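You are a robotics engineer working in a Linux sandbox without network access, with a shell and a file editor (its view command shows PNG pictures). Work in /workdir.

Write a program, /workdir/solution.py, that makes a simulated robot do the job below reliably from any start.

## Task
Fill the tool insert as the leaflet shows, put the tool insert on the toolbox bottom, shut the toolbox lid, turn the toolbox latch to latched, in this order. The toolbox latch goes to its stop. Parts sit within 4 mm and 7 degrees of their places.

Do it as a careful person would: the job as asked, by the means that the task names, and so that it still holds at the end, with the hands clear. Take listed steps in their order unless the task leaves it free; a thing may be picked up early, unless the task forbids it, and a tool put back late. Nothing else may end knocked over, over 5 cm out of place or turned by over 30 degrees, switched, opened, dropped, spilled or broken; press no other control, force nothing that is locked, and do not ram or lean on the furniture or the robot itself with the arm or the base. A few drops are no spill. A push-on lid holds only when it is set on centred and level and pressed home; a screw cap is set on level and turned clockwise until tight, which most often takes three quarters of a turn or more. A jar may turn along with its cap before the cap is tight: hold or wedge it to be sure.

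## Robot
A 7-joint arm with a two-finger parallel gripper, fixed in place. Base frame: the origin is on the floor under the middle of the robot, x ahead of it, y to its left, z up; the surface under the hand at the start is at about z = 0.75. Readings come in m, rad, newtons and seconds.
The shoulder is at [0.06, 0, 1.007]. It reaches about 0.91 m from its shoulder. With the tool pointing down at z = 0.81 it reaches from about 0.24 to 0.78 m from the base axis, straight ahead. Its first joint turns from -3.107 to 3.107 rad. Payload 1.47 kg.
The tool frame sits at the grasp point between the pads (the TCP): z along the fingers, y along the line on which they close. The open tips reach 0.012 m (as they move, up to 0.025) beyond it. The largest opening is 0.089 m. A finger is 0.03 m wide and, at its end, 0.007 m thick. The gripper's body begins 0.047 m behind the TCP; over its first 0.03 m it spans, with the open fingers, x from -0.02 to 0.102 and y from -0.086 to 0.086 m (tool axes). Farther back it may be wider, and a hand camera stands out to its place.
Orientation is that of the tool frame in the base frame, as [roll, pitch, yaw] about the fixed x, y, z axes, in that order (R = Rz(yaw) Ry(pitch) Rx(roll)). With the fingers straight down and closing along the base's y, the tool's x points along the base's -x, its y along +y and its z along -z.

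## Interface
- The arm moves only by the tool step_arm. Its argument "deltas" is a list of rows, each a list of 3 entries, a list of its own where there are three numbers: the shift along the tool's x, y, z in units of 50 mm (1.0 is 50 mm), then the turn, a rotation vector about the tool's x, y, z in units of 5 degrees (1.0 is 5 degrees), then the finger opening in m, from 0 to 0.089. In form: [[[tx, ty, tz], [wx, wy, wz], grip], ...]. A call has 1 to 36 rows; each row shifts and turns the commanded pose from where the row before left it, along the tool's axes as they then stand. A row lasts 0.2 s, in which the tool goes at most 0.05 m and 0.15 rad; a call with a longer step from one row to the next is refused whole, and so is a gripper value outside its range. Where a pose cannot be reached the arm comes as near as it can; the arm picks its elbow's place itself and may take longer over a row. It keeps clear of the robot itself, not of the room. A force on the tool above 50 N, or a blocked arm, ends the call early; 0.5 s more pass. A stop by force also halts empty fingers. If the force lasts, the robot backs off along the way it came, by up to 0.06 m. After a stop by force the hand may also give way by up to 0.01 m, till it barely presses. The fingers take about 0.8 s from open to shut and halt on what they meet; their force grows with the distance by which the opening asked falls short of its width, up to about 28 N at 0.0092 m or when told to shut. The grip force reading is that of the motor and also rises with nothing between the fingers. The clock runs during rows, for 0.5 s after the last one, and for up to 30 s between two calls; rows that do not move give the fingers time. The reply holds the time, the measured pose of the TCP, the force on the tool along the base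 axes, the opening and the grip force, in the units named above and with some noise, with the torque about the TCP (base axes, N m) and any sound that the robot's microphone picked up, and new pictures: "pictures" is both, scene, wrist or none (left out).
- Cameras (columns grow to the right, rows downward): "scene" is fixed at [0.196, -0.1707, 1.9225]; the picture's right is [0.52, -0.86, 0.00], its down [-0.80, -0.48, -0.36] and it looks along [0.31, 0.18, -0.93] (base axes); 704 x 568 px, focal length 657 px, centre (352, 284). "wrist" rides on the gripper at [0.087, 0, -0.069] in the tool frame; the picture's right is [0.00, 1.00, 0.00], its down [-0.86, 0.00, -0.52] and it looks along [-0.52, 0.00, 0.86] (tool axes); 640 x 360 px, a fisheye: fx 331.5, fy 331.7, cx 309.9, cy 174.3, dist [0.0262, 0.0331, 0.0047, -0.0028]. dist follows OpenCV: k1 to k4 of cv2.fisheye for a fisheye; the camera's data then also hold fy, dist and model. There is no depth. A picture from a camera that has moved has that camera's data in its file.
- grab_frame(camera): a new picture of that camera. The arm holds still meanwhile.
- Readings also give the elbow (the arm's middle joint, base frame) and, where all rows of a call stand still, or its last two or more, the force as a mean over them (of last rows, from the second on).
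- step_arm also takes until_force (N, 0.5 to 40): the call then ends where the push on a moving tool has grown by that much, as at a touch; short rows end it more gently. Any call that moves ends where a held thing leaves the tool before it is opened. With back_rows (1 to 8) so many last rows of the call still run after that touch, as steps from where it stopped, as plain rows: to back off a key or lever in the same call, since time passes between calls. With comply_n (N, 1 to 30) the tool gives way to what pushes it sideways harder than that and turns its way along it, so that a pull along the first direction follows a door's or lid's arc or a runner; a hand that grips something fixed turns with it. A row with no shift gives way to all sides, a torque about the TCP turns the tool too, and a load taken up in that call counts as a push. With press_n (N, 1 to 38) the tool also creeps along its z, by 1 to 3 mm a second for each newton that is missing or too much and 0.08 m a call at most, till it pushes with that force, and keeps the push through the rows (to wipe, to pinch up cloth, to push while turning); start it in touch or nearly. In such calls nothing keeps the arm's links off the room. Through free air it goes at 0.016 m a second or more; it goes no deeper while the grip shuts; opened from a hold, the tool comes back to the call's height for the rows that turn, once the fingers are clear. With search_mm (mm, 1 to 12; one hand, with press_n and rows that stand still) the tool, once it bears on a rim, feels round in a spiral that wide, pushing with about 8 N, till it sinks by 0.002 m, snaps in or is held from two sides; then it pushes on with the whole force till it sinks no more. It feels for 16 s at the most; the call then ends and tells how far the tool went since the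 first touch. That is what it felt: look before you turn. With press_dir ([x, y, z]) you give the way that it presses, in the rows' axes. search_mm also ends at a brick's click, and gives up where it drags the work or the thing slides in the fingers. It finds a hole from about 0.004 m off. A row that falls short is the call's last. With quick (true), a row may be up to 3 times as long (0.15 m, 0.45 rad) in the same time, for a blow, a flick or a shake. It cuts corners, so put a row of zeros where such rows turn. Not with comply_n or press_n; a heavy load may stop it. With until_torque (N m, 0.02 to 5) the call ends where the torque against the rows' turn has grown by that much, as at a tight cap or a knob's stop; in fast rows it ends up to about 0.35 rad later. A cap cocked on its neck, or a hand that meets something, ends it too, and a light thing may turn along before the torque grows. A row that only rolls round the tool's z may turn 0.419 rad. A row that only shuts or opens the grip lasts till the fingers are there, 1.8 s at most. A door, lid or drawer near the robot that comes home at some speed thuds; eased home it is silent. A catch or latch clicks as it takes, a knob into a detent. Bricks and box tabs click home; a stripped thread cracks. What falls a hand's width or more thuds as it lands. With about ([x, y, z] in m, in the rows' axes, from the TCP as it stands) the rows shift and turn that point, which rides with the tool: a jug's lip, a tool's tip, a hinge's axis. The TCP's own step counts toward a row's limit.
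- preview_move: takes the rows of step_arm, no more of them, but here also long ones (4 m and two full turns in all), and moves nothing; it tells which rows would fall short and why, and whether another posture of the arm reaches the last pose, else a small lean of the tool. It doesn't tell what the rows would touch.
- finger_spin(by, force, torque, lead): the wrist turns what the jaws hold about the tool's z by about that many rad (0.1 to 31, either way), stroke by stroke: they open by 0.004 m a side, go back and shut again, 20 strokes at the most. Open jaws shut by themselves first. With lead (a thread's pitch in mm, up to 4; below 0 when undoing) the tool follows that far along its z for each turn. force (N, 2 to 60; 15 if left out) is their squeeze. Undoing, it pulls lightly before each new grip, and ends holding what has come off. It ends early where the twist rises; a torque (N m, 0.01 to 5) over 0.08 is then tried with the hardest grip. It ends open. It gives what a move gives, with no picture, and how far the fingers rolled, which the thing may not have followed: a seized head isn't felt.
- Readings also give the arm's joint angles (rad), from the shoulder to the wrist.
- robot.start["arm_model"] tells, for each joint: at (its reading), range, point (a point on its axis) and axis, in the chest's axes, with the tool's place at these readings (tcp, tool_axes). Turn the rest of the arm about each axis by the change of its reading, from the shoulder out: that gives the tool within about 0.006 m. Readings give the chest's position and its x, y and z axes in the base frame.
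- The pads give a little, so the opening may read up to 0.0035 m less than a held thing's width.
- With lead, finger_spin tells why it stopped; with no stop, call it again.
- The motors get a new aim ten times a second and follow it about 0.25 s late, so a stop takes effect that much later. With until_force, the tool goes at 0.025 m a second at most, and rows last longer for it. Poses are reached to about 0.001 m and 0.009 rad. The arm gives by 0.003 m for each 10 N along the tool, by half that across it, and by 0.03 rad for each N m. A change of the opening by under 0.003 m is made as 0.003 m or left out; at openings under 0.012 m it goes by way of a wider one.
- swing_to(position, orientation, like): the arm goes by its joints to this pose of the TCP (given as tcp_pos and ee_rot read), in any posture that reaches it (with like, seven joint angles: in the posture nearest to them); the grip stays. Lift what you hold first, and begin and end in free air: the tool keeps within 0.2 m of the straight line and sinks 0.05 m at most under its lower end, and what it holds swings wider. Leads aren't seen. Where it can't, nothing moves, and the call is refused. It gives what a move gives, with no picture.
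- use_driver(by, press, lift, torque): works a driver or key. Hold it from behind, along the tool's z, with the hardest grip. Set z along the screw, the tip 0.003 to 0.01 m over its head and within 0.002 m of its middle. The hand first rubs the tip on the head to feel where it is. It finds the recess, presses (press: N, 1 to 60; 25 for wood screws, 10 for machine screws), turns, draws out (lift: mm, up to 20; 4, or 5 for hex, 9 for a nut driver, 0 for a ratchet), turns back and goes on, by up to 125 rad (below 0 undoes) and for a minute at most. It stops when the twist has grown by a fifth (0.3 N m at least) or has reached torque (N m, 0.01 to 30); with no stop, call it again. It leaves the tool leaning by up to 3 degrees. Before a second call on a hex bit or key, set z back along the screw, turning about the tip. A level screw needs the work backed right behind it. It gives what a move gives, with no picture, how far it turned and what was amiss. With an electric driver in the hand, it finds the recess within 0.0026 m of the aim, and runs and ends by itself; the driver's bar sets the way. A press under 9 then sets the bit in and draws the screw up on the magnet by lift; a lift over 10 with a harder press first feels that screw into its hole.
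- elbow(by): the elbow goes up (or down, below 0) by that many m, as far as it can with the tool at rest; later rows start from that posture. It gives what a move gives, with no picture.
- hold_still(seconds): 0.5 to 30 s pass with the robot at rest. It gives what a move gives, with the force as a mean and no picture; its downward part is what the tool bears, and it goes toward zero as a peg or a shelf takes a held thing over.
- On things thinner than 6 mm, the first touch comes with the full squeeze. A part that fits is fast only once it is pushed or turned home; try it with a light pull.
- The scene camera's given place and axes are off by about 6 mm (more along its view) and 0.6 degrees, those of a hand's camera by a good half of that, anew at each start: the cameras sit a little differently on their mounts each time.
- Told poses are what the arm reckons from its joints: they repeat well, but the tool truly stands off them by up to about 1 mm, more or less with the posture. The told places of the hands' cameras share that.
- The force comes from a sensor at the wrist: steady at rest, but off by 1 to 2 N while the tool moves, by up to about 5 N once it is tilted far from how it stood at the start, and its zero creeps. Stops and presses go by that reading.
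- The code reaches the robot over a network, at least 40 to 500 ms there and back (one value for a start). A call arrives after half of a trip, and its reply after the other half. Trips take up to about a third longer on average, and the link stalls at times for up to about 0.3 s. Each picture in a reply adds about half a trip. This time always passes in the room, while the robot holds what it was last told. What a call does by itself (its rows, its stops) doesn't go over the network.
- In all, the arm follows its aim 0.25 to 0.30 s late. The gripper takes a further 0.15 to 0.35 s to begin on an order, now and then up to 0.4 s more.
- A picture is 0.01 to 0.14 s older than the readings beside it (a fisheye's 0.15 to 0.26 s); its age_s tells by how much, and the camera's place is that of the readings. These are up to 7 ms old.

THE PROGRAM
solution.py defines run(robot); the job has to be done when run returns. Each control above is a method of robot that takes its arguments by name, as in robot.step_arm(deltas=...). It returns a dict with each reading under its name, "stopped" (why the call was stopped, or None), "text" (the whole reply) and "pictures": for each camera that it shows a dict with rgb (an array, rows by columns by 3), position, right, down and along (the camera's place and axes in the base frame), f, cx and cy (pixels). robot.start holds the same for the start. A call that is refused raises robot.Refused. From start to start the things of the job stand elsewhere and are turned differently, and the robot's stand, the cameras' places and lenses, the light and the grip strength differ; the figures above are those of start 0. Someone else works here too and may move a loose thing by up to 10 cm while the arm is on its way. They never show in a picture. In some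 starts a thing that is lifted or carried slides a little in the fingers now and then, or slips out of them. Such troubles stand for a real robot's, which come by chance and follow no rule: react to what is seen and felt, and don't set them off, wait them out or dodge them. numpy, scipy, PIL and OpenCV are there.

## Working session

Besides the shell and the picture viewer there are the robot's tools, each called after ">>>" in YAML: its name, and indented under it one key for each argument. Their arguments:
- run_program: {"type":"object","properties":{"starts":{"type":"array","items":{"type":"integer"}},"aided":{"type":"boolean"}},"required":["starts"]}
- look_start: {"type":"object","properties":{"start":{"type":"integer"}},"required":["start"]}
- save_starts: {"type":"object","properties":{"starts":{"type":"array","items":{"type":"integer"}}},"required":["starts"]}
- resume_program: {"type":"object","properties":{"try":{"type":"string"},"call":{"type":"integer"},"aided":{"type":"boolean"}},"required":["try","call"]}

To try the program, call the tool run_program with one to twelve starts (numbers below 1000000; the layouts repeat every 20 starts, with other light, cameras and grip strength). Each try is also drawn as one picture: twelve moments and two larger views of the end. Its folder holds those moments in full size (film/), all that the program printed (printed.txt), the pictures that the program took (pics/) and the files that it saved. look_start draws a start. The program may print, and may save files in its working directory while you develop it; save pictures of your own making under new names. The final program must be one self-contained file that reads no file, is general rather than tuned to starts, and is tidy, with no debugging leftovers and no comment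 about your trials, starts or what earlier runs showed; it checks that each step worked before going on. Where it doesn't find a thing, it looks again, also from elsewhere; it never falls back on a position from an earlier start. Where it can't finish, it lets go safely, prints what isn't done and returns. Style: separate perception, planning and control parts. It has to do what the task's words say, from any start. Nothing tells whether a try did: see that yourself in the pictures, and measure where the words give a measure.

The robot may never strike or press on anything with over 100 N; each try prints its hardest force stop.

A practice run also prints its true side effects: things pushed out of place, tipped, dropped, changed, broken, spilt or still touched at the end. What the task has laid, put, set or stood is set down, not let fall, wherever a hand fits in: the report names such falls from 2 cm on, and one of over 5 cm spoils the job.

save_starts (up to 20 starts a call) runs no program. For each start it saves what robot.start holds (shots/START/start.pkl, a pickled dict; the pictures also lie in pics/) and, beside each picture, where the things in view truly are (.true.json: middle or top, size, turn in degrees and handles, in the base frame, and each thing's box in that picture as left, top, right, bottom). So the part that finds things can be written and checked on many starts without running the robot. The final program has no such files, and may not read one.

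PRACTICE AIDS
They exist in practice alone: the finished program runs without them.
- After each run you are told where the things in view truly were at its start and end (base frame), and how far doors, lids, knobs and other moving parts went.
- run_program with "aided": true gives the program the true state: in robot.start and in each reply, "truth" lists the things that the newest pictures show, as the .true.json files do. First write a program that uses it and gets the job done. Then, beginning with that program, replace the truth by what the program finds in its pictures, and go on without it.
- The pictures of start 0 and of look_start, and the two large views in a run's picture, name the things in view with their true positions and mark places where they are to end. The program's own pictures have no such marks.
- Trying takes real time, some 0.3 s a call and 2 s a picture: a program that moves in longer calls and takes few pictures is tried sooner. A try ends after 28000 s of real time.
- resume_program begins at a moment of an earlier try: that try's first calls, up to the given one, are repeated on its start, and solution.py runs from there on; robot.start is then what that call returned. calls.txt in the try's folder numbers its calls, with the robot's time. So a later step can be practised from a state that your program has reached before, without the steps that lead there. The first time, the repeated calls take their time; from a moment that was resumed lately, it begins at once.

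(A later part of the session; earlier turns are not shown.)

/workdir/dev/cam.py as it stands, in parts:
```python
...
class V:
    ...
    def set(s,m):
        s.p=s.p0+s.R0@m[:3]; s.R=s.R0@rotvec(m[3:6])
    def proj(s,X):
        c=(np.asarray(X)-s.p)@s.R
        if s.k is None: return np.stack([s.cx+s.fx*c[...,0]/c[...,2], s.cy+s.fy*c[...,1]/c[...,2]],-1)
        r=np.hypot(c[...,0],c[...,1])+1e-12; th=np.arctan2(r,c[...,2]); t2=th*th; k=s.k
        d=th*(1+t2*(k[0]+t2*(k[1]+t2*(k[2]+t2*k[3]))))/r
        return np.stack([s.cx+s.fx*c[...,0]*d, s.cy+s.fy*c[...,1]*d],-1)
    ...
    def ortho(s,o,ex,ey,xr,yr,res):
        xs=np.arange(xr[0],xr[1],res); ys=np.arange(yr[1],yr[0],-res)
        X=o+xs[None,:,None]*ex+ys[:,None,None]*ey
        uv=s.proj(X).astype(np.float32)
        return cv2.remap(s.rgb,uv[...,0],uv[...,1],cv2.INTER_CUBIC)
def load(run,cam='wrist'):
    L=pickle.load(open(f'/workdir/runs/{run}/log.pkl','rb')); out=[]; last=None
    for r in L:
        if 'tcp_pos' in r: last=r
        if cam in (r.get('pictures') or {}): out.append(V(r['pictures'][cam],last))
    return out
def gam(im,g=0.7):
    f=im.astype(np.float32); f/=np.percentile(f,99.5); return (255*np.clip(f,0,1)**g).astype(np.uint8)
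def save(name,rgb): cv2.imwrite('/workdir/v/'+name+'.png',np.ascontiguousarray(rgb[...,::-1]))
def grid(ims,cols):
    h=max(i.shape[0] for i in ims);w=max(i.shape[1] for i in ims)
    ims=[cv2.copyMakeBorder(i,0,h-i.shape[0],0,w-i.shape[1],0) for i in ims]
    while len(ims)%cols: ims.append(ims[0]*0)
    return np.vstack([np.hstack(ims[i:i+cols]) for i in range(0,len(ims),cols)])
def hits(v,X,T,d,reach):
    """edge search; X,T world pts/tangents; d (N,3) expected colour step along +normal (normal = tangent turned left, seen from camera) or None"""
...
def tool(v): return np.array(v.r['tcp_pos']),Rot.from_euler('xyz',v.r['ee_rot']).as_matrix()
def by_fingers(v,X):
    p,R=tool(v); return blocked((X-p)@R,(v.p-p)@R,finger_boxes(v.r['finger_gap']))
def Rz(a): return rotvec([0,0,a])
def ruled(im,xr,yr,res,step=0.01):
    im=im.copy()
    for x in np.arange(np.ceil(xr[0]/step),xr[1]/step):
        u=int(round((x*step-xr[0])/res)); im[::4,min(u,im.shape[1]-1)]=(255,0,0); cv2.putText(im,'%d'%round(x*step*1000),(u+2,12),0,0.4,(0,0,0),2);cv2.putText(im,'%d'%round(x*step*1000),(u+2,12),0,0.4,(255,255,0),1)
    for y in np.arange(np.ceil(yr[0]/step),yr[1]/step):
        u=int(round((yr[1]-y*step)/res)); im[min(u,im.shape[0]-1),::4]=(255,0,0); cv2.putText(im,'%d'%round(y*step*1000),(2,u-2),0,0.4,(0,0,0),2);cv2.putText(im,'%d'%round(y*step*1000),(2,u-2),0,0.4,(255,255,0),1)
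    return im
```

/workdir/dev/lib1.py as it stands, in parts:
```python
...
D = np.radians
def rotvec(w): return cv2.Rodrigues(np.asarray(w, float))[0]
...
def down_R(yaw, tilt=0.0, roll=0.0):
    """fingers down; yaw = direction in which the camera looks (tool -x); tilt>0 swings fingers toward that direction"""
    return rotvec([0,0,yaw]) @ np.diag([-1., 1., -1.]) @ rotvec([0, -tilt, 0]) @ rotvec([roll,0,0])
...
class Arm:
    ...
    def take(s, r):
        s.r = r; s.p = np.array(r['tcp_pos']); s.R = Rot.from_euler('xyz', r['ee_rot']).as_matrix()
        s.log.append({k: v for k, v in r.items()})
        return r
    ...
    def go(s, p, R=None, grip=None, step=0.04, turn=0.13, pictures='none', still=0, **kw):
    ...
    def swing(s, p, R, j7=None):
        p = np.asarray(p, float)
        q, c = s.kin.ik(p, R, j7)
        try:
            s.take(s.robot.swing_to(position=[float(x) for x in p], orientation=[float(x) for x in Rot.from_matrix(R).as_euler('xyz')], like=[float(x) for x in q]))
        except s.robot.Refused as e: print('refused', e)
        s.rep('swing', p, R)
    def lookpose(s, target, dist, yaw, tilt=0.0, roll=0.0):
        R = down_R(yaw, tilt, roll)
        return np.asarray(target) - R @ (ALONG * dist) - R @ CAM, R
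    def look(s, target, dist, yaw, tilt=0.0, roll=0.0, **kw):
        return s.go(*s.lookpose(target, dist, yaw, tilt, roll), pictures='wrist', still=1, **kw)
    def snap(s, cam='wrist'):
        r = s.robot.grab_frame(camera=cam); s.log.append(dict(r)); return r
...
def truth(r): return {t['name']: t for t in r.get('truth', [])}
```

View /workdir/v/a.png

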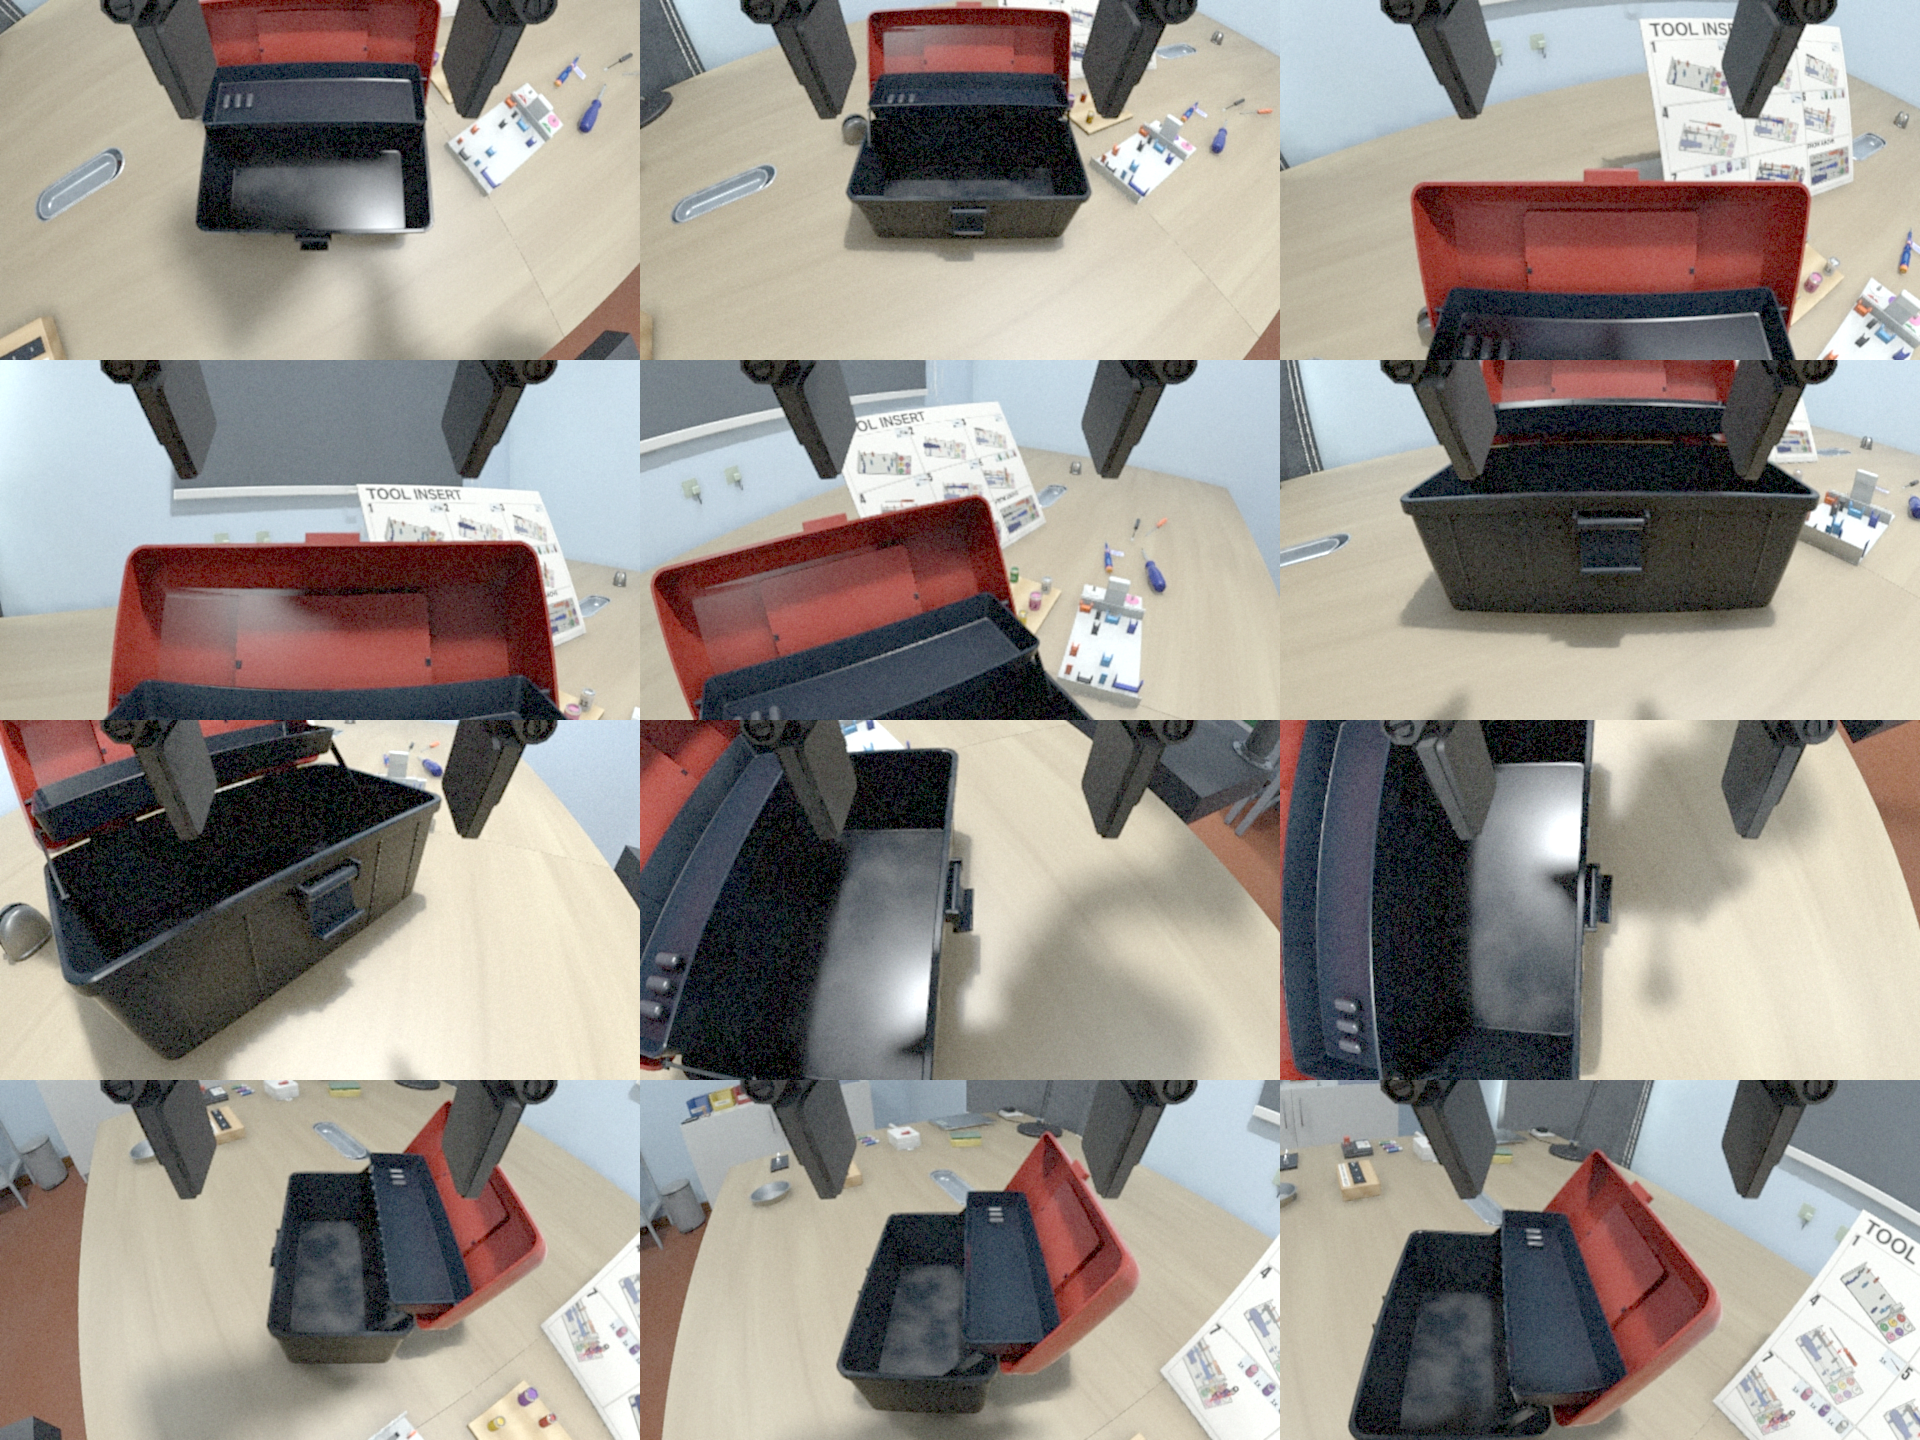

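View /workdir/v/b.png

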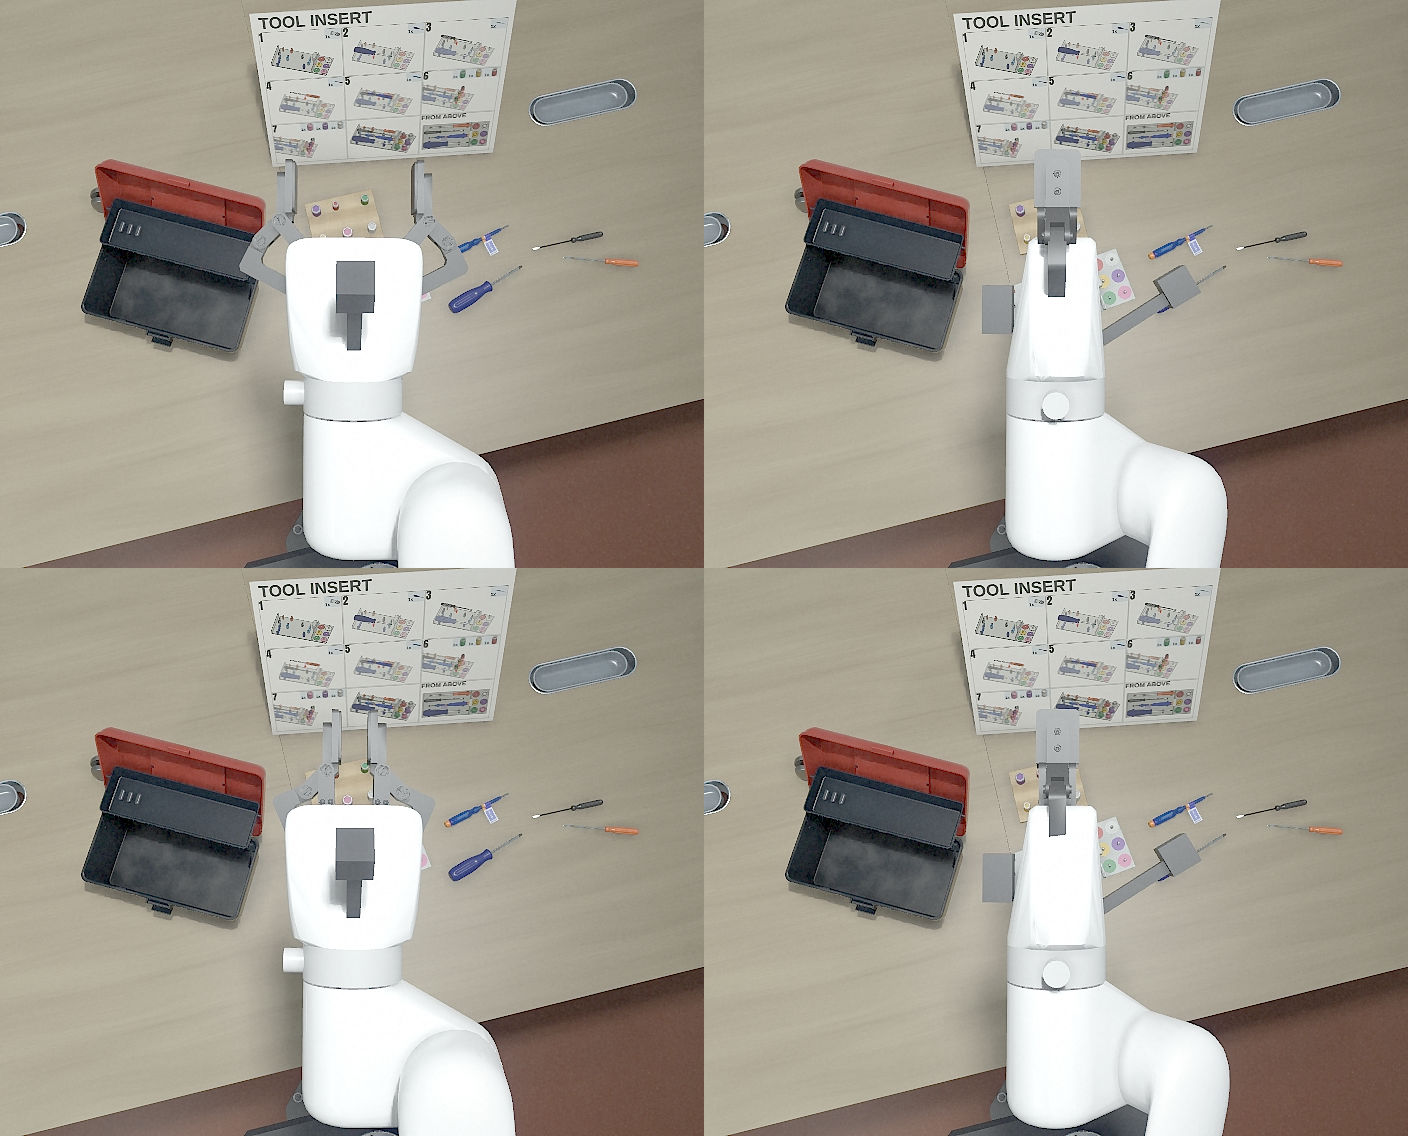

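```bash
cd /workdir/dev; python3 - <<'EOF'
from cam import *
S=load('004_start9','scene')
ims=[]
for v,ax in ((S[1],1),(S[3],1),(S[4],0)):
    p,R=tool(v); xr=(-0.09,0.09) if ax==1 else (-0.07,0.13); yr=(-0.19,0.035);res=0.00035
    ims.append(ruled(gam(v.ortho(p,R[:,ax],R[:,2],xr,yr,res),0.7),xr,yr,res,0.02))
    print(v.r['finger_gap'])
save('a',grid(ims,3))
EOF
```

```text
0.0889
0.02
0.02
```

View /workdir/v/a.png

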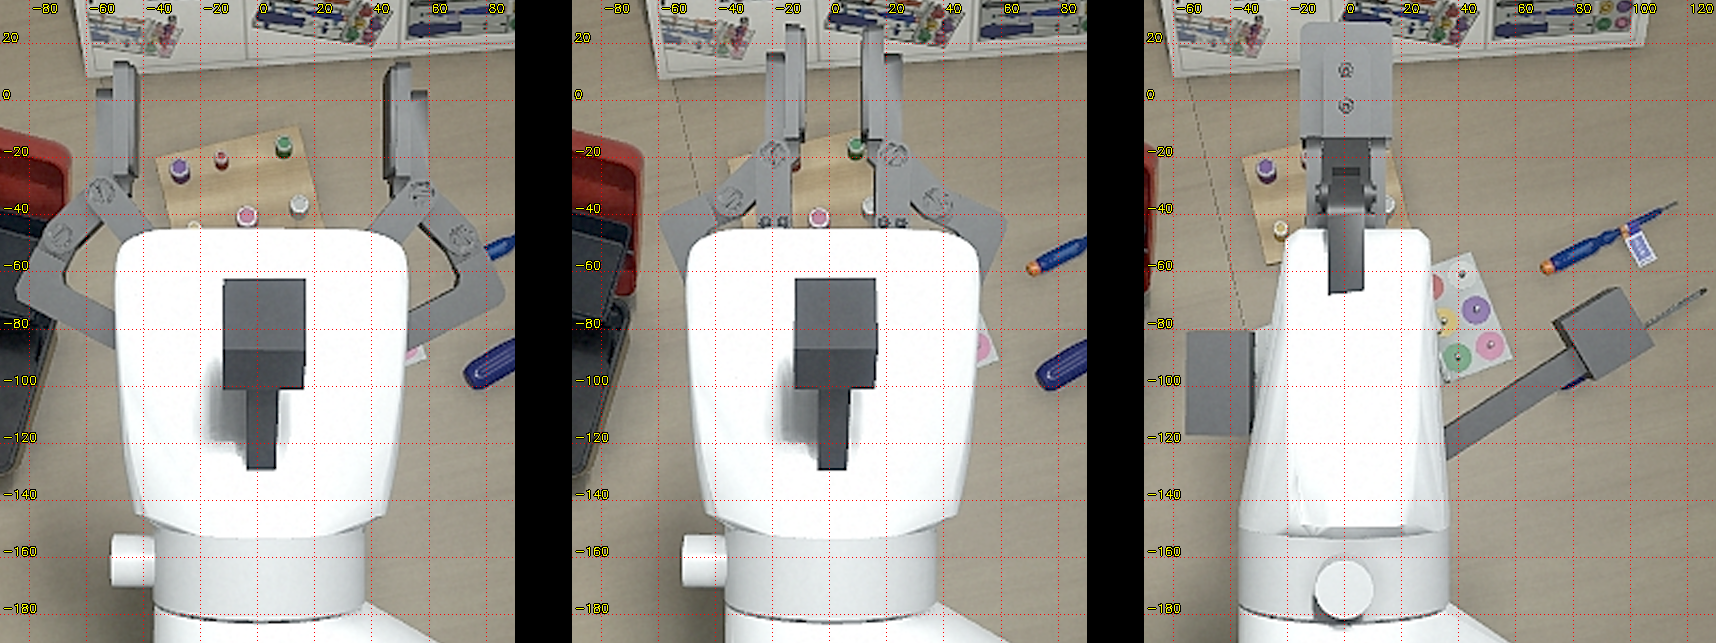

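```bash
cd /workdir/dev; cat > cal2.py <<'EOF'
from cam import *
A=load('004_start9')[1:]
def seg(p,q,n):
    p=np.array(p,float);q=np.array(q,float);u=np.linspace(0,1,n)[:,None]
    return p+u*(q-p),np.tile((q-p)/np.linalg.norm(q-p),(n,1))
# rim front, rim sides, foot front, foot sides, lid top edge, lid sides
def model(g):
    rf,rw,ff,fw,lx,lz,lw,zr=g
    S=[seg((rf,.12,zr),(rf,.035,zr),14),seg((rf,-.035,zr),(rf,-.12,zr),14),seg((-.04,-rw,zr),(.04,-rw,zr),14),seg((.04,rw,zr),(-.04,rw,zr),14),
       seg((ff,.11,.75),(ff,.035,.75),14),seg((ff,-.035,.75),(ff,-.11,.75),14),seg((-.035,-fw,.75),(.045,-fw,.75),14),seg((.045,fw,.75),(-.035,fw,.75),14),
       seg((lx,-.12,lz),(lx,-.035,lz),14),seg((lx,.035,lz),(lx,.12,lz),14),seg((lx-.04,-lw,lz-.069),(lx-.008,-lw,lz-.014),14),seg((lx-.008,lw,lz-.014),(lx-.04,lw,lz-.069),14)]
    return np.vstack([s[0] for s in S]),np.vstack([s[1] for s in S])
x=np.r_[0.633,0.23,0,np.radians(-28),np.zeros(6),-.062,.1385,-.05,.125,.155,.968,.1385,.845]
def world(x):
    X,T=model(x[10:]);R=Rz(x[3]);return X@R.T+[x[0],x[1],0],T@R.T,X
use=np.zeros((12,12),bool)
for i,s in enumerate([[0,1,2,3],[4,5,8,9,10,11],[8,9,10,11],[8,9,10,11],[8,9,11],[4,5],[4,5,7],[0,1],[0,1],[0,1,6,11],[0,1,6,11],[0,1,8,9,11]]): use[i,s]=1
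for reach in (12,9,6,4,3,2):
    W,T,X=world(x);obs=[]
    for v,u in zip(A,use):
        v.set(x[4:10]);h,n,ok,b=hits(v,W,T,None,reach);ok&=~by_fingers(v,W)&np.repeat(u,14)&(b>0.15);obs.append((h,n,ok))
    def f(x):
        W=world(x)[0];r=[]
        for v,(h,n,ok) in zip(A,obs):
            v.set(x[4:10]);r.append(((v.proj(W[ok])-h[ok])*n[ok]).sum(1))
        return np.concatenate(r+[x[4:7]/0.005,x[7:10]/0.01,[(x[0]-.633)*3000,(x[1]-.23)*300,x[2],(x[17]-.845)*1000]])
    s=least_squares(f,x,loss='cauchy',f_scale=max(0.5,reach/5),x_scale='jac');x=s.x
    print(reach,len(s.fun),np.median(abs(s.fun)).round(2),x[:2],np.degrees(x[3]).round(2),x[4:7]*1000,np.degrees(x[7:10]),x[10:]*1000)
np.save('cal9.npy',x)
for v in A: v.set(x[4:10])
R=Rz(x[3]);o=np.r_[x[:2],0]
for i,v in enumerate(A): print(i,((v.p-o)@R*1000).round(),end='; ')
xr=(-0.1,0.14);yr=(-0.15,0.15);res=0.0004
save('a',grid([ruled(gam(A[i].ortho(o+[0,0,z],R[:,0],R[:,1],xr,yr,res),0.45),xr,yr,res,0.02) for i,z in ((0,.845),(0,.754),(0,.884))],3))
EOF
python3 cal2.py
```

```text
12 593 0.49 [0.633  0.2295] -28.29 [-1.2404 -2.4167  1.619 ] [0.0622 0.2165 0.2388] [-60.5351 136.5446 -50.2572 124.7616 157.948  970.2557 134.9837 840.9204]
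9 591 0.35 [0.633  0.2286] -28.3 [-2.2921 -3.8207  1.4187] [0.0682 0.2485 0.3212] [-61.4464 137.7972 -52.4945 125.2978 160.2967 968.7817 137.1292 837.2173]
6 586 0.3 [0.633  0.2283] -28.22 [-2.1637 -3.7891  1.1349] [0.053  0.2293 0.2718] [-61.6892 138.2068 -52.5666 124.6279 160.1359 968.8884 137.3364 837.2756]
4 584 0.27 [0.633  0.2282] -28.19 [-2.2149 -3.9047  1.2909] [0.0332 0.2429 0.2714] [-61.7565 138.3454 -52.5371 124.6653 160.0968 968.8283 137.2843 837.1021]
3 576 0.24 [0.633  0.2281] -28.16 [-2.2414 -3.7393  1.2647] [0.0462 0.2579 0.2495] [-61.7865 138.3835 -52.419  124.7293 160.0379 968.9478 137.2982 837.332 ]
2 568 0.24 [0.633  0.2282] -28.16 [-2.2583 -3.8316  1.2984] [0.0362 0.2674 0.2539] [-61.7749 138.3728 -52.4183 124.7835 160.0307 968.9012 137.2783 837.3452]
0 [-110.  -23. 1202.]; 1 [-279.   -1. 1114.]; 2 [   4.   -1. 1093.]; 3 [-37.  -0. 998.]; 4 [ -71.   10. 1068.]; 5 [-233.   -0.  904.]; 6 [-172.  105.  932.]; 7 [ -81.  118. 1001.]; 8 [ -78.    6. 1035.]; 9 [   3. -287. 1118.]; 10 [  64. -283. 1086.]; 11 [  43. -241. 1060.]; 
```

View /workdir/v/a.png

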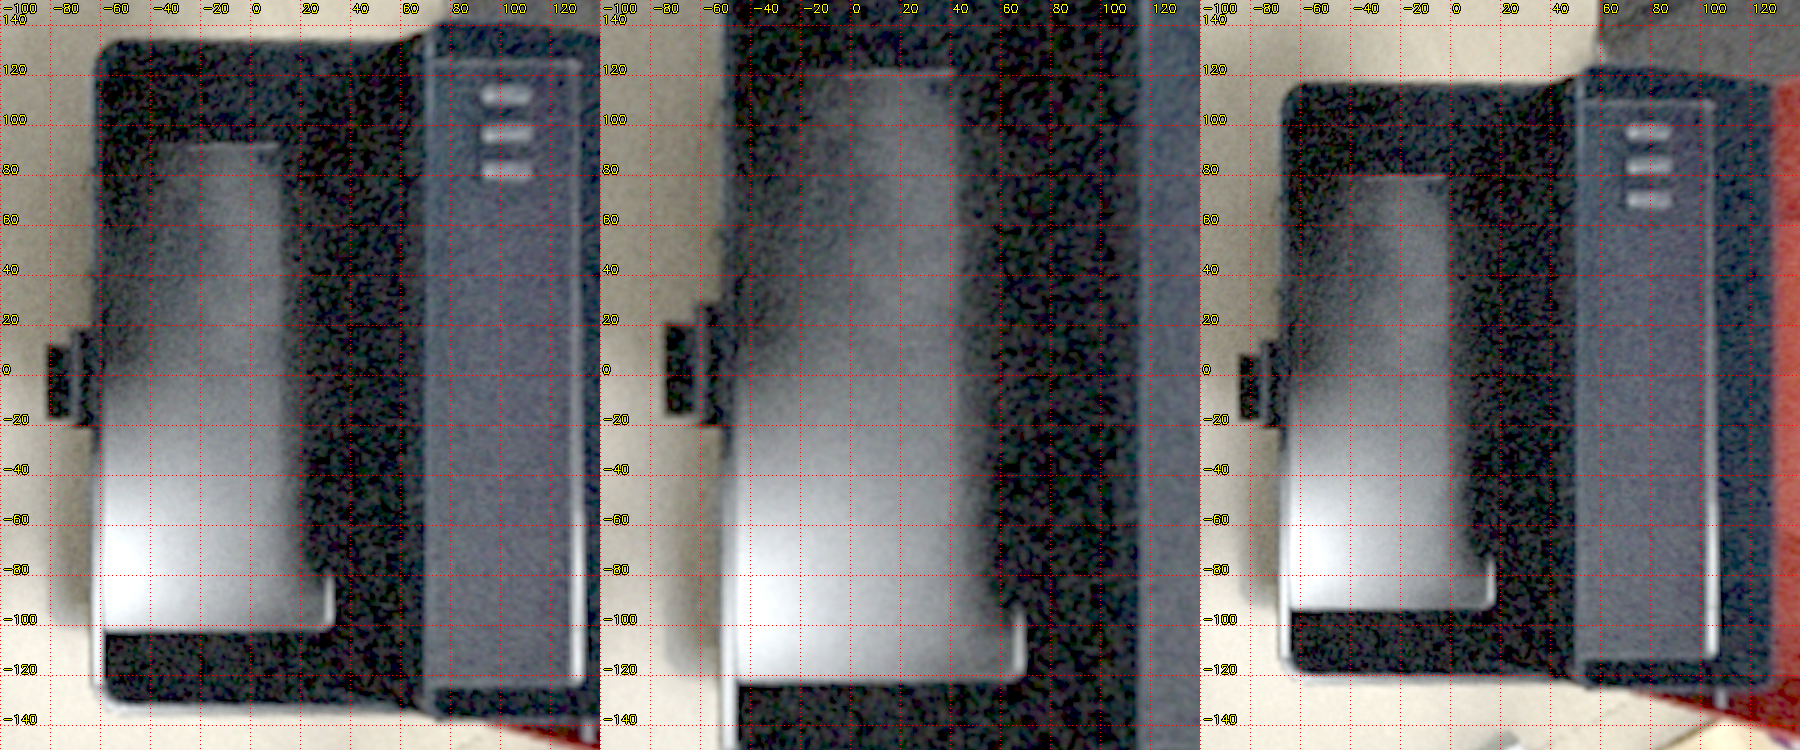

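```bash
cd /workdir/dev; python3 - <<'EOF'
from cam import *
A=load('004_start9')[1:];x=np.load('cal9.npy')
for v in A: v.set(x[4:10])
R=Rz(x[3]);o=np.r_[x[:2],0]
def side(i,y,xr,zr,res=0.00017,st=0.01): return ruled(gam(A[i].ortho(o+R[:,1]*y,R[:,0],R[:,2],xr,zr,res),0.45),xr,zr,res,st)
def front(i,xx,yr,zr,res=0.00017): return ruled(gam(A[i].ortho(o+R[:,0]*xx,R[:,1],R[:,2],yr,zr,res),0.45),yr,zr,res,0.01)
def top(i,z,xr,yr,res=0.00017): return ruled(gam(A[i].ortho(o+R[:,2]*z,R[:,0],R[:,1],xr,yr,res),0.45),xr,yr,res,0.01)
ims=[side(6,0.016,(-.1,-.03),(.78,.86)),side(7,0.016,(-.1,-.03),(.78,.86)),front(5,-.065,(-.035,.035),(.78,.86)),top(8,0.80,(-.1,-.03),(-.04,.04)),
 side(10,-0.135,(.03,.21),(.80,1.0),.00043,.02),side(11,-0.015,(.13,.2),(.93,1.01)),front(3,.165,(-.035,.035),(.93,1.01)),front(2,.165,(-.035,.035),(.93,1.01))]
save('a',grid(ims,4))
EOF
```

```text
(no output)
```

View /workdir/v/a.png

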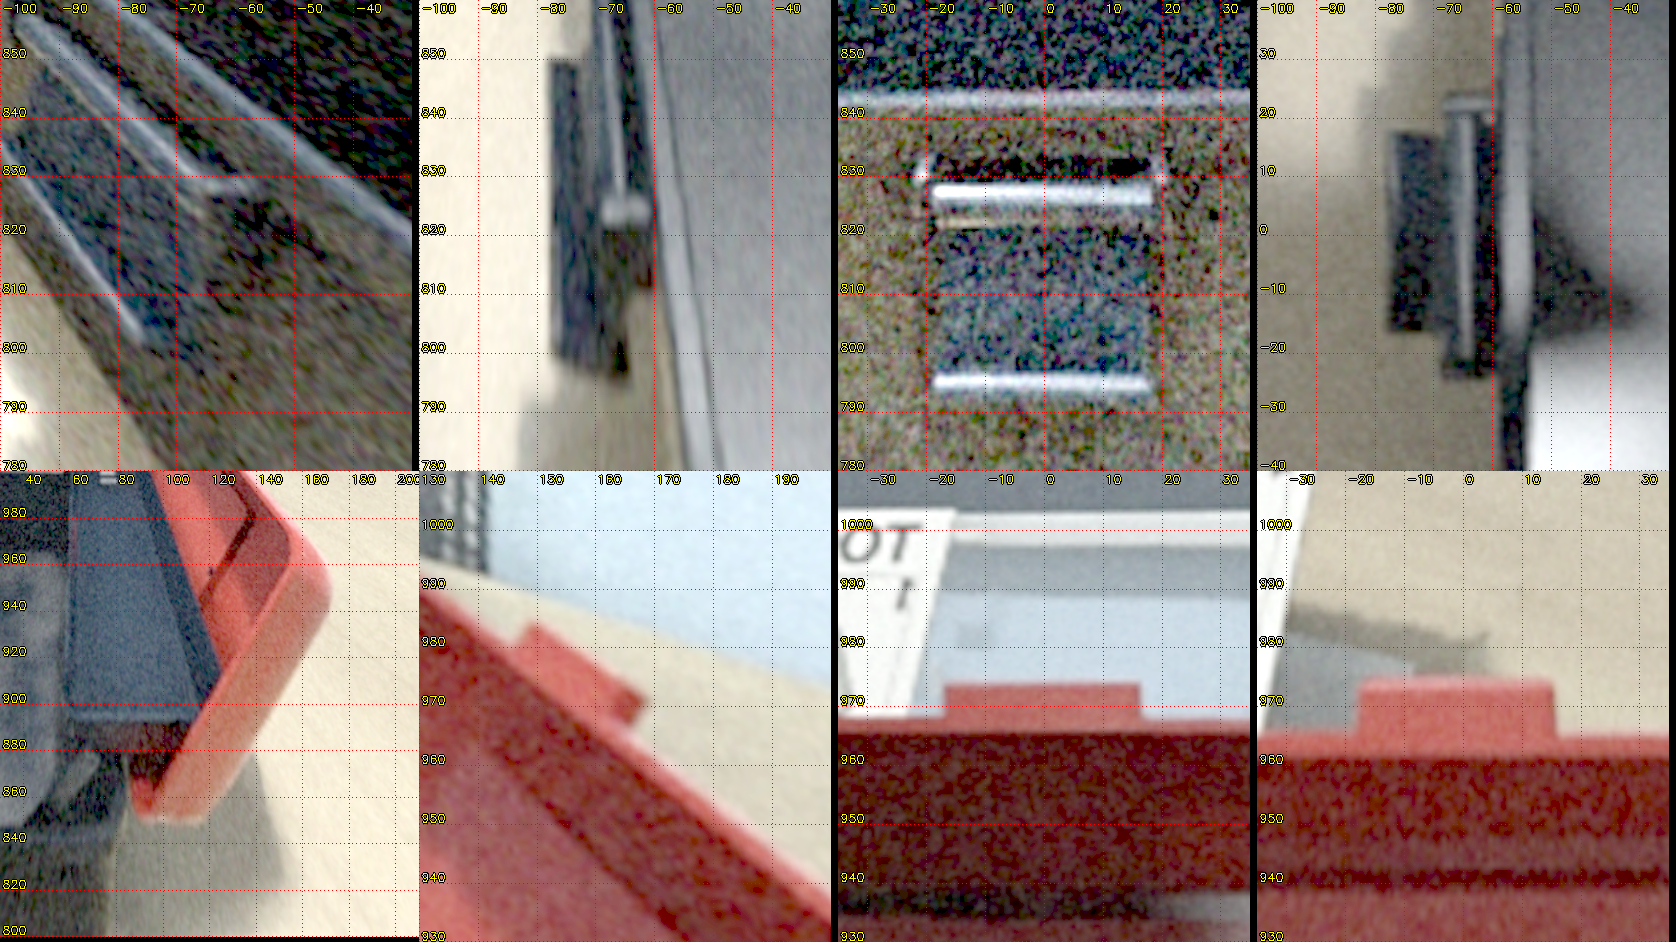

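```bash
cd /workdir/dev
cat > e4.py <<'EOF'
def run(robot):
    a = Arm(robot)
    T = truth(robot.start); b = T['toolbox bottom']; c = np.array([0.633,0.2282]); yaw = D(-28.16); B = rotvec([0,0,yaw])
    W = lambda x,y,z: np.r_[c[:2],0] + B @ [x,y,z]
    def lid(ang, r, n, y=0):
        t = D(ang); return W(0.0855 - r*np.cos(t) + n*np.sin(t), y, 0.845 + r*np.sin(t) + n*np.cos(t))
    def now():
        r = a.snap('scene'); T = truth(r); return [T[k]['now'] for k in ('toolbox lid','toolbox latch') if k in T]
    try:
        R = down_R(yaw, D(15)); corner = R @ [0.015,0,0.025]
        a.swing(lid(120,0.19,0.016)-corner, R); a.go(a.p, grip=0.0, still=5)
        a.go(lid(120,0.147,0.016)-corner, R, step=0.01)
        ang = 120
        for to in (100,80,65,50,35):
            rows=[]; p=a.p
            for t in np.arange(ang,to-0.1,-2.5):
                q = lid(t,0.147,0.009)-corner; rows += a.rows(q,R,p0=p,R0=R); p=q
            a.take(robot.step_arm(deltas=rows+[[[0,0,0],[0,0,0],0]]*3)); f=a.r['wrist_force']; n1=now()
            a.go(lid(to,0.165,0.014)-corner, R, step=0.01, still=5); n2=now()
            print(to, f, n1, n2, [l for l in a.log[-4]['text'].split('\n')+a.r['text'].split('\n') if 'sound' in l or 'hear' in l])
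            if abs(n2[0]-to)>12: break
            a.go(lid(to,0.147,0.014)-corner, R, step=0.01); ang=to
        a.go(a.p+[0,0,0.05])
    finally:
        a.save()
EOF
cat lib1.py e4.py > ../solution.py
```

```text
(no output)
```

>>> run_program:
  starts: [9]
  aided: true

```text
start 9: the program ran to its end; ended at 21 s after 9 calls; force stops 0; side effects: none; picture: runs/005_start9/film.png
truly, at the start (base frame, m): tool insert middle [0.578, -0.098, 0.782], turned -83.0 degrees; big cross-head screwdriver middle [0.538, -0.32, 0.76], turned -72.0 degrees; mains tester screwdriver middle [0.627, -0.326, 0.756], turned -76.0 degrees; slim flat screwdriver middle [0.588, -0.49, 0.755], turned 89.0 degrees; slim cross-head screwdriver middle [0.538, -0.539, 0.755], turned 71.0 degrees; red wrench socket middle [0.749, -0.086, 0.771], turned -116.0 degrees; yellow wrench socket middle [0.692, -0.049, 0.771], turned -90.0 degrees; green wrench socket middle [0.748, -0.141, 0.771], turned -90.0 degrees; white wrench socket middle [0.692, -0.141, 0.771], turned -90.0 degrees; purple wrench socket middle [0.748, -0.049, 0.771], turned -90.0 degrees; pink wrench socket middle [0.692, -0.095, 0.771], turned -90.0 degrees; toolbox bottom top [0.633, 0.23, 0.754], turned -118.0 degrees; toolbox lid middle [0.761, 0.161, 0.897], turned to 120.0 degrees (shut 0.0, open 120.0); toolbox latch middle [0.574, 0.261, 0.81], turned to 160.0 degrees (shut 0.0, open 160.0); right tray link middle [0.617, 0.09, 0.851], turned to 120.0 degrees (shut 0.0, open 120.0)
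truly, at the end (base frame, m): tool insert middle [0.578, -0.098, 0.782], turned -83.0 degrees; big cross-head screwdriver middle [0.538, -0.32, 0.76], turned -72.0 degrees; mains tester screwdriver middle [0.627, -0.326, 0.756], turned -76.0 degrees; slim flat screwdriver middle [0.588, -0.49, 0.755], turned 89.0 degrees; slim cross-head screwdriver middle [0.538, -0.539, 0.755], turned 71.0 degrees; red wrench socket middle [0.749, -0.086, 0.771], turned -116.0 degrees; yellow wrench socket middle [0.692, -0.049, 0.771], turned -90.0 degrees; green wrench socket middle [0.748, -0.141, 0.771], turned -90.0 degrees; white wrench socket middle [0.692, -0.141, 0.771], turned -90.0 degrees; purple wrench socket middle [0.748, -0.049, 0.771], turned -90.0 degrees; pink wrench socket middle [0.692, -0.095, 0.771], turned -90.0 degrees; toolbox bottom top [0.632, 0.23, 0.754], turned -118.0 degrees; toolbox lid middle [0.761, 0.161, 0.897], turned to 120.0 degrees (shut 0.0, open 120.0); toolbox tray middle [0.717, 0.189, 0.866], turned to 120.0 degrees (shut 0.0, open 120.0); right tray link middle [0.617, 0.09, 0.851], turned to 120.0 degrees (shut 0.0, open 120.0); left tray link middle [0.741, 0.319, 0.851], turned to 120.0 degrees (shut 0.0, open 120.0)
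truly, parts that move: toolbox lid turns from 0 (shut) to 120 (open) degrees: 120 at the start, 120 to 120 on the way, 120 at the end; toolbox latch turns from 0 (shut) to 160 (open) degrees: 160 at the start, 160 to 160 on the way, 160 at the end; right tray link turns from 0 (shut) to 120 (open) degrees: 120 at the start, 120 to 120 on the way, 120 at the end; toolbox tray turns from 0 (shut) to 120 (open) degrees: 120 at the start, 120 to 120 on the way, 120 at the end; left tray link turns from 0 (shut) to 120 (open) degrees: 120 at the start, 120 to 120 on the way, 120 at the end
refused it found no way there; nothing moved
100 [0.0, -0.5, 0.6] [120.0, 160.0] [120.0, 160.0] []
```

```bash
cd /workdir/dev; cat ../runs/005_start9/p.txt | cut -c1-200; python3 - <<'EOF'
import pickle
L=pickle.load(open('../runs/005_start9/log.pkl','rb'))
for r in L:
    for k in r:
        if 'reach' in k or 'allow' in k: print(k, r[k])
EOF
```

```text
swing [0.8114 0.1327 1.0296] e [-448.4  -48.2  120.6] [ -3.55  14.66 -28.11] F [0.0, 0.0, 0.0] gap 0.0889 0.0 t 0.0 q [ 1.3  -0.7  -0.61  1.96 -0.39  1.77 -2.42] 
go [0.363  0.0845 1.1502] e [0. 0. 0.] [0. 0. 0.] F [0.1, 0.0, 0.2] gap 0.0 22.0 t 3.5 q [ 1.3  -0.7  -0.61  1.96 -0.39  1.77 -2.42] 
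go [0.7925 0.1428 0.9923] e [-12.5  -2.5   3.5] [ 0.05  0.39 -0.83] F [0.1, -0.9, 0.2] gap 0.0 21.9 t 14.4 q [ 0.38  1.13 -0.8   0.36  0.57  1.54 -2.55] 
go [0.7529 0.164  1.0331] e [ 0.2  0.3 -0.1] [0.12 0.28 0.12] F [0.1, -0.8, -0.5] gap 0.0 22.3 t 18.9 q [ 0.57  0.96 -0.87  0.64  0.54  1.5  -2.56] 
go [0.7531 0.1643 1.083 ] e [ -0.2  -1.4 -31.4] [-0.18 -0.29 -0.  ] F [-0.1, -0.6, -0.4] gap 0.0 21.9 t 20.5 q [ 0.44  1.03 -0.81  0.37  0.54  1.63 -2.51] 
joints allow a turn about the tool's z of [6.283, -1.571]
joints allow a turn about the tool's z of [6.109, -0.349]
out of reach, approached as far as the arm can row 10 (row 10: the arm is stretched; short by 0.003 m and 0.0 rad)
joints allow a turn about the tool's z of [5.585, -0.524]
out of reach, approached as far as the arm can row 1 (row 1: the arm is stretched; short by 0.008 m and 0.0 rad)
joints allow a turn about the tool's z of [5.585, -0.524]
joints allow a turn about the tool's z of [5.585, -0.524]
out of reach, approached as far as the arm can row 1 (row 1: the arm is stretched; short by 0.007 m and 0.0 rad)
joints allow a turn about the tool's z of [5.585, -0.524]
```

```bash
cd /workdir/dev; cat > e4.py <<'EOF'
def run(robot):
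    a = Arm(robot)
    T = truth(robot.start); b = T['toolbox bottom']; c = np.array([0.633,0.2282]); yaw = D(-28.16); B = rotvec([0,0,yaw])
    W = lambda x,y,z: np.r_[c[:2],0] + B @ [x,y,z]
    def lid(ang, r, n, y=0):
        t = D(ang); return W(0.0855 - r*np.cos(t) + n*np.sin(t), y, 0.845 + r*np.sin(t) + n*np.cos(t))
    def now():
        r = a.snap('scene'); T = truth(r); return [T[k]['now'] for k in ('toolbox lid','toolbox latch') if k in T]
    def pose(t, r=0.1495):
        R = down_R(yaw+np.pi, -D(np.interp(t,[0,45,120],[78,45,45])))
        return lid(t,r,0.0045) - R @ [-0.0125,0,0.0215], R
    try:
        p,R = pose(120)
        a.swing(p-0.05*R[:,2]+[0,0,0.02], R); a.go(a.p, grip=0.045, still=3)
        a.go(p, R, step=0.01, pictures='both')
        ang = 120
        for to in (100,80,65,50,35,20,0):
            a.go(a.p, grip=0.027, still=4, pictures='wrist'); g=a.r['finger_gap']
            rows=[]; p,R=a.p,a.R
            for t in np.arange(ang,to-0.1,-2.5):
                q,Q = pose(t); rows += a.rows(q,Q,p0=p,R0=R); p,R=q,Q
            a.take(robot.step_arm(deltas=rows+[[[0,0,0],[0,0,0],a.grip]]*3)); f=B.T@a.r['wrist_force']; n1=now()
            a.go(a.p, grip=0.045, still=10, pictures='wrist'); n2=now()
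            print(to, g, f.round(1), n1, n2, [l for l in a.log[-4]['text'].split('\n')+a.r['text'].split('\n') if 'sound' in l or 'hear' in l])
            if abs(n2[0]-to)>8: break
            ang=to
        a.go(a.p-0.08*a.R[:,2], pictures='both')
    finally:
        a.save()
EOF
cat lib1.py e4.py > ../solution.py
```

```text
(no output)
```

>>> run_program:
  starts: [9]
  aided: true

```text
start 9: the program ran to its end; ended at 22 s after 9 calls; force stops 0; side effects: none; picture: runs/006_start9/film.png
truly, at the start (base frame, m): tool insert middle [0.578, -0.098, 0.782], turned -83.0 degrees; big cross-head screwdriver middle [0.538, -0.32, 0.76], turned -72.0 degrees; mains tester screwdriver middle [0.627, -0.326, 0.756], turned -76.0 degrees; slim flat screwdriver middle [0.588, -0.49, 0.755], turned 89.0 degrees; slim cross-head screwdriver middle [0.538, -0.539, 0.755], turned 71.0 degrees; red wrench socket middle [0.749, -0.086, 0.771], turned -116.0 degrees; yellow wrench socket middle [0.692, -0.049, 0.771], turned -90.0 degrees; green wrench socket middle [0.748, -0.141, 0.771], turned -90.0 degrees; white wrench socket middle [0.692, -0.141, 0.771], turned -90.0 degrees; purple wrench socket middle [0.748, -0.049, 0.771], turned -90.0 degrees; pink wrench socket middle [0.692, -0.095, 0.771], turned -90.0 degrees; toolbox bottom top [0.633, 0.23, 0.754], turned -118.0 degrees; toolbox lid middle [0.761, 0.161, 0.897], turned to 120.0 degrees (shut 0.0, open 120.0); toolbox latch middle [0.574, 0.261, 0.81], turned to 160.0 degrees (shut 0.0, open 160.0); right tray link middle [0.617, 0.09, 0.851], turned to 120.0 degrees (shut 0.0, open 120.0)
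truly, at the end (base frame, m): tool insert middle [0.578, -0.098, 0.782], turned -83.0 degrees; big cross-head screwdriver middle [0.538, -0.32, 0.76], turned -72.0 degrees; mains tester screwdriver middle [0.627, -0.326, 0.756], turned -76.0 degrees; slim flat screwdriver middle [0.588, -0.49, 0.755], turned 89.0 degrees; slim cross-head screwdriver middle [0.538, -0.539, 0.755], turned 71.0 degrees; red wrench socket middle [0.749, -0.086, 0.771], turned -116.0 degrees; yellow wrench socket middle [0.692, -0.049, 0.771], turned -90.0 degrees; green wrench socket middle [0.748, -0.141, 0.771], turned -90.0 degrees; white wrench socket middle [0.692, -0.141, 0.771], turned -90.0 degrees; purple wrench socket middle [0.748, -0.049, 0.771], turned -90.0 degrees; pink wrench socket middle [0.692, -0.095, 0.771], turned -90.0 degrees; toolbox bottom top [0.627, 0.232, 0.754], turned -118.0 degrees; toolbox lid middle [0.756, 0.163, 0.897], turned to 120.0 degrees (shut 0.0, open 120.0); toolbox latch middle [0.569, 0.264, 0.81], turned to 160.0 degrees (shut 0.0, open 160.0); toolbox tray middle [0.712, 0.191, 0.866], turned to 120.0 degrees (shut 0.0, open 120.0); right tray link middle [0.612, 0.093, 0.851], turned to 120.0 degrees (shut 0.0, open 120.0)
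truly, parts that move: toolbox lid turns from 0 (shut) to 120 (open) degrees: 120 at the start, 101.4 to 120 on the way, 120 at the end; toolbox latch turns from 0 (shut) to 160 (open) degrees: 160 at the start, 160 to 160 on the way, 160 at the end; right tray link turns from 0 (shut) to 120 (open) degrees: 120 at the start, 101.4 to 120 on the way, 120 at the end; toolbox tray turns from 0 (shut) to 120 (open) degrees: 120 at the start, 101.4 to 120 on the way, 120 at the end; left tray link turns from 0 (shut) to 120 (open) degrees: 120 at the start, 120 to 120 on the way, 120 at the end
100 0.0341 [ 1.  -1.  -3.7] [101.4] [120.0] []
```

```bash
cd /workdir/dev; python3 - <<'EOF'
s=open('e4.py').read()
i=s.index("        ang = 120"); j=s.index("    finally")
s=s[:i]+'''        ang = 120
        a.go(a.p, grip=0.027, still=4, pictures='wrist')
        for to in (110,100,90,80,70,60,50,40,30,20,10,5,0):
            rows=[]; p,R=pose(ang)
            for t in np.arange(ang-2.5,to-0.1,-2.5):
                q,Q = pose(t); rows += a.rows(q,Q,p0=p,R0=R); p,R=q,Q
            r=a.take(robot.step_arm(deltas=rows+[[[0,0,0],[0,0,0],a.grip]]*3, pictures='both')); f=B.T@a.r['wrist_force']; T=truth(r)
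            print(to, r['finger_gap'], f.round(1), (B.T@(a.p-p)*1000).round(1), T['toolbox lid']['now'], T['toolbox lid']['pivot'], [l for l in a.r['text'].split('\\n') if 'sound' in l or 'hear' in l or 'reach' in l], r['stopped'])
            ang=to
        a.go(a.p, grip=0.045, still=5)
        a.go(a.p-0.05*a.R[:,2], pictures='both')
        for dy in (-60,-85):
            a.go(a.p+[0,0,0.1])
            a.swing(*a.lookpose(W(-0.065,0,0.835),0.25,yaw+D(dy),D(20)))
            a.go(a.p,grip=0.089,still=4)
            a.look(W(-0.065,0,0.835),0.19,yaw+D(dy),D(35))
'''+s[j:]
open('e4.py','w').write(s)
EOF
cat lib1.py e4.py > ../solution.py
```

```text
(no output)
```

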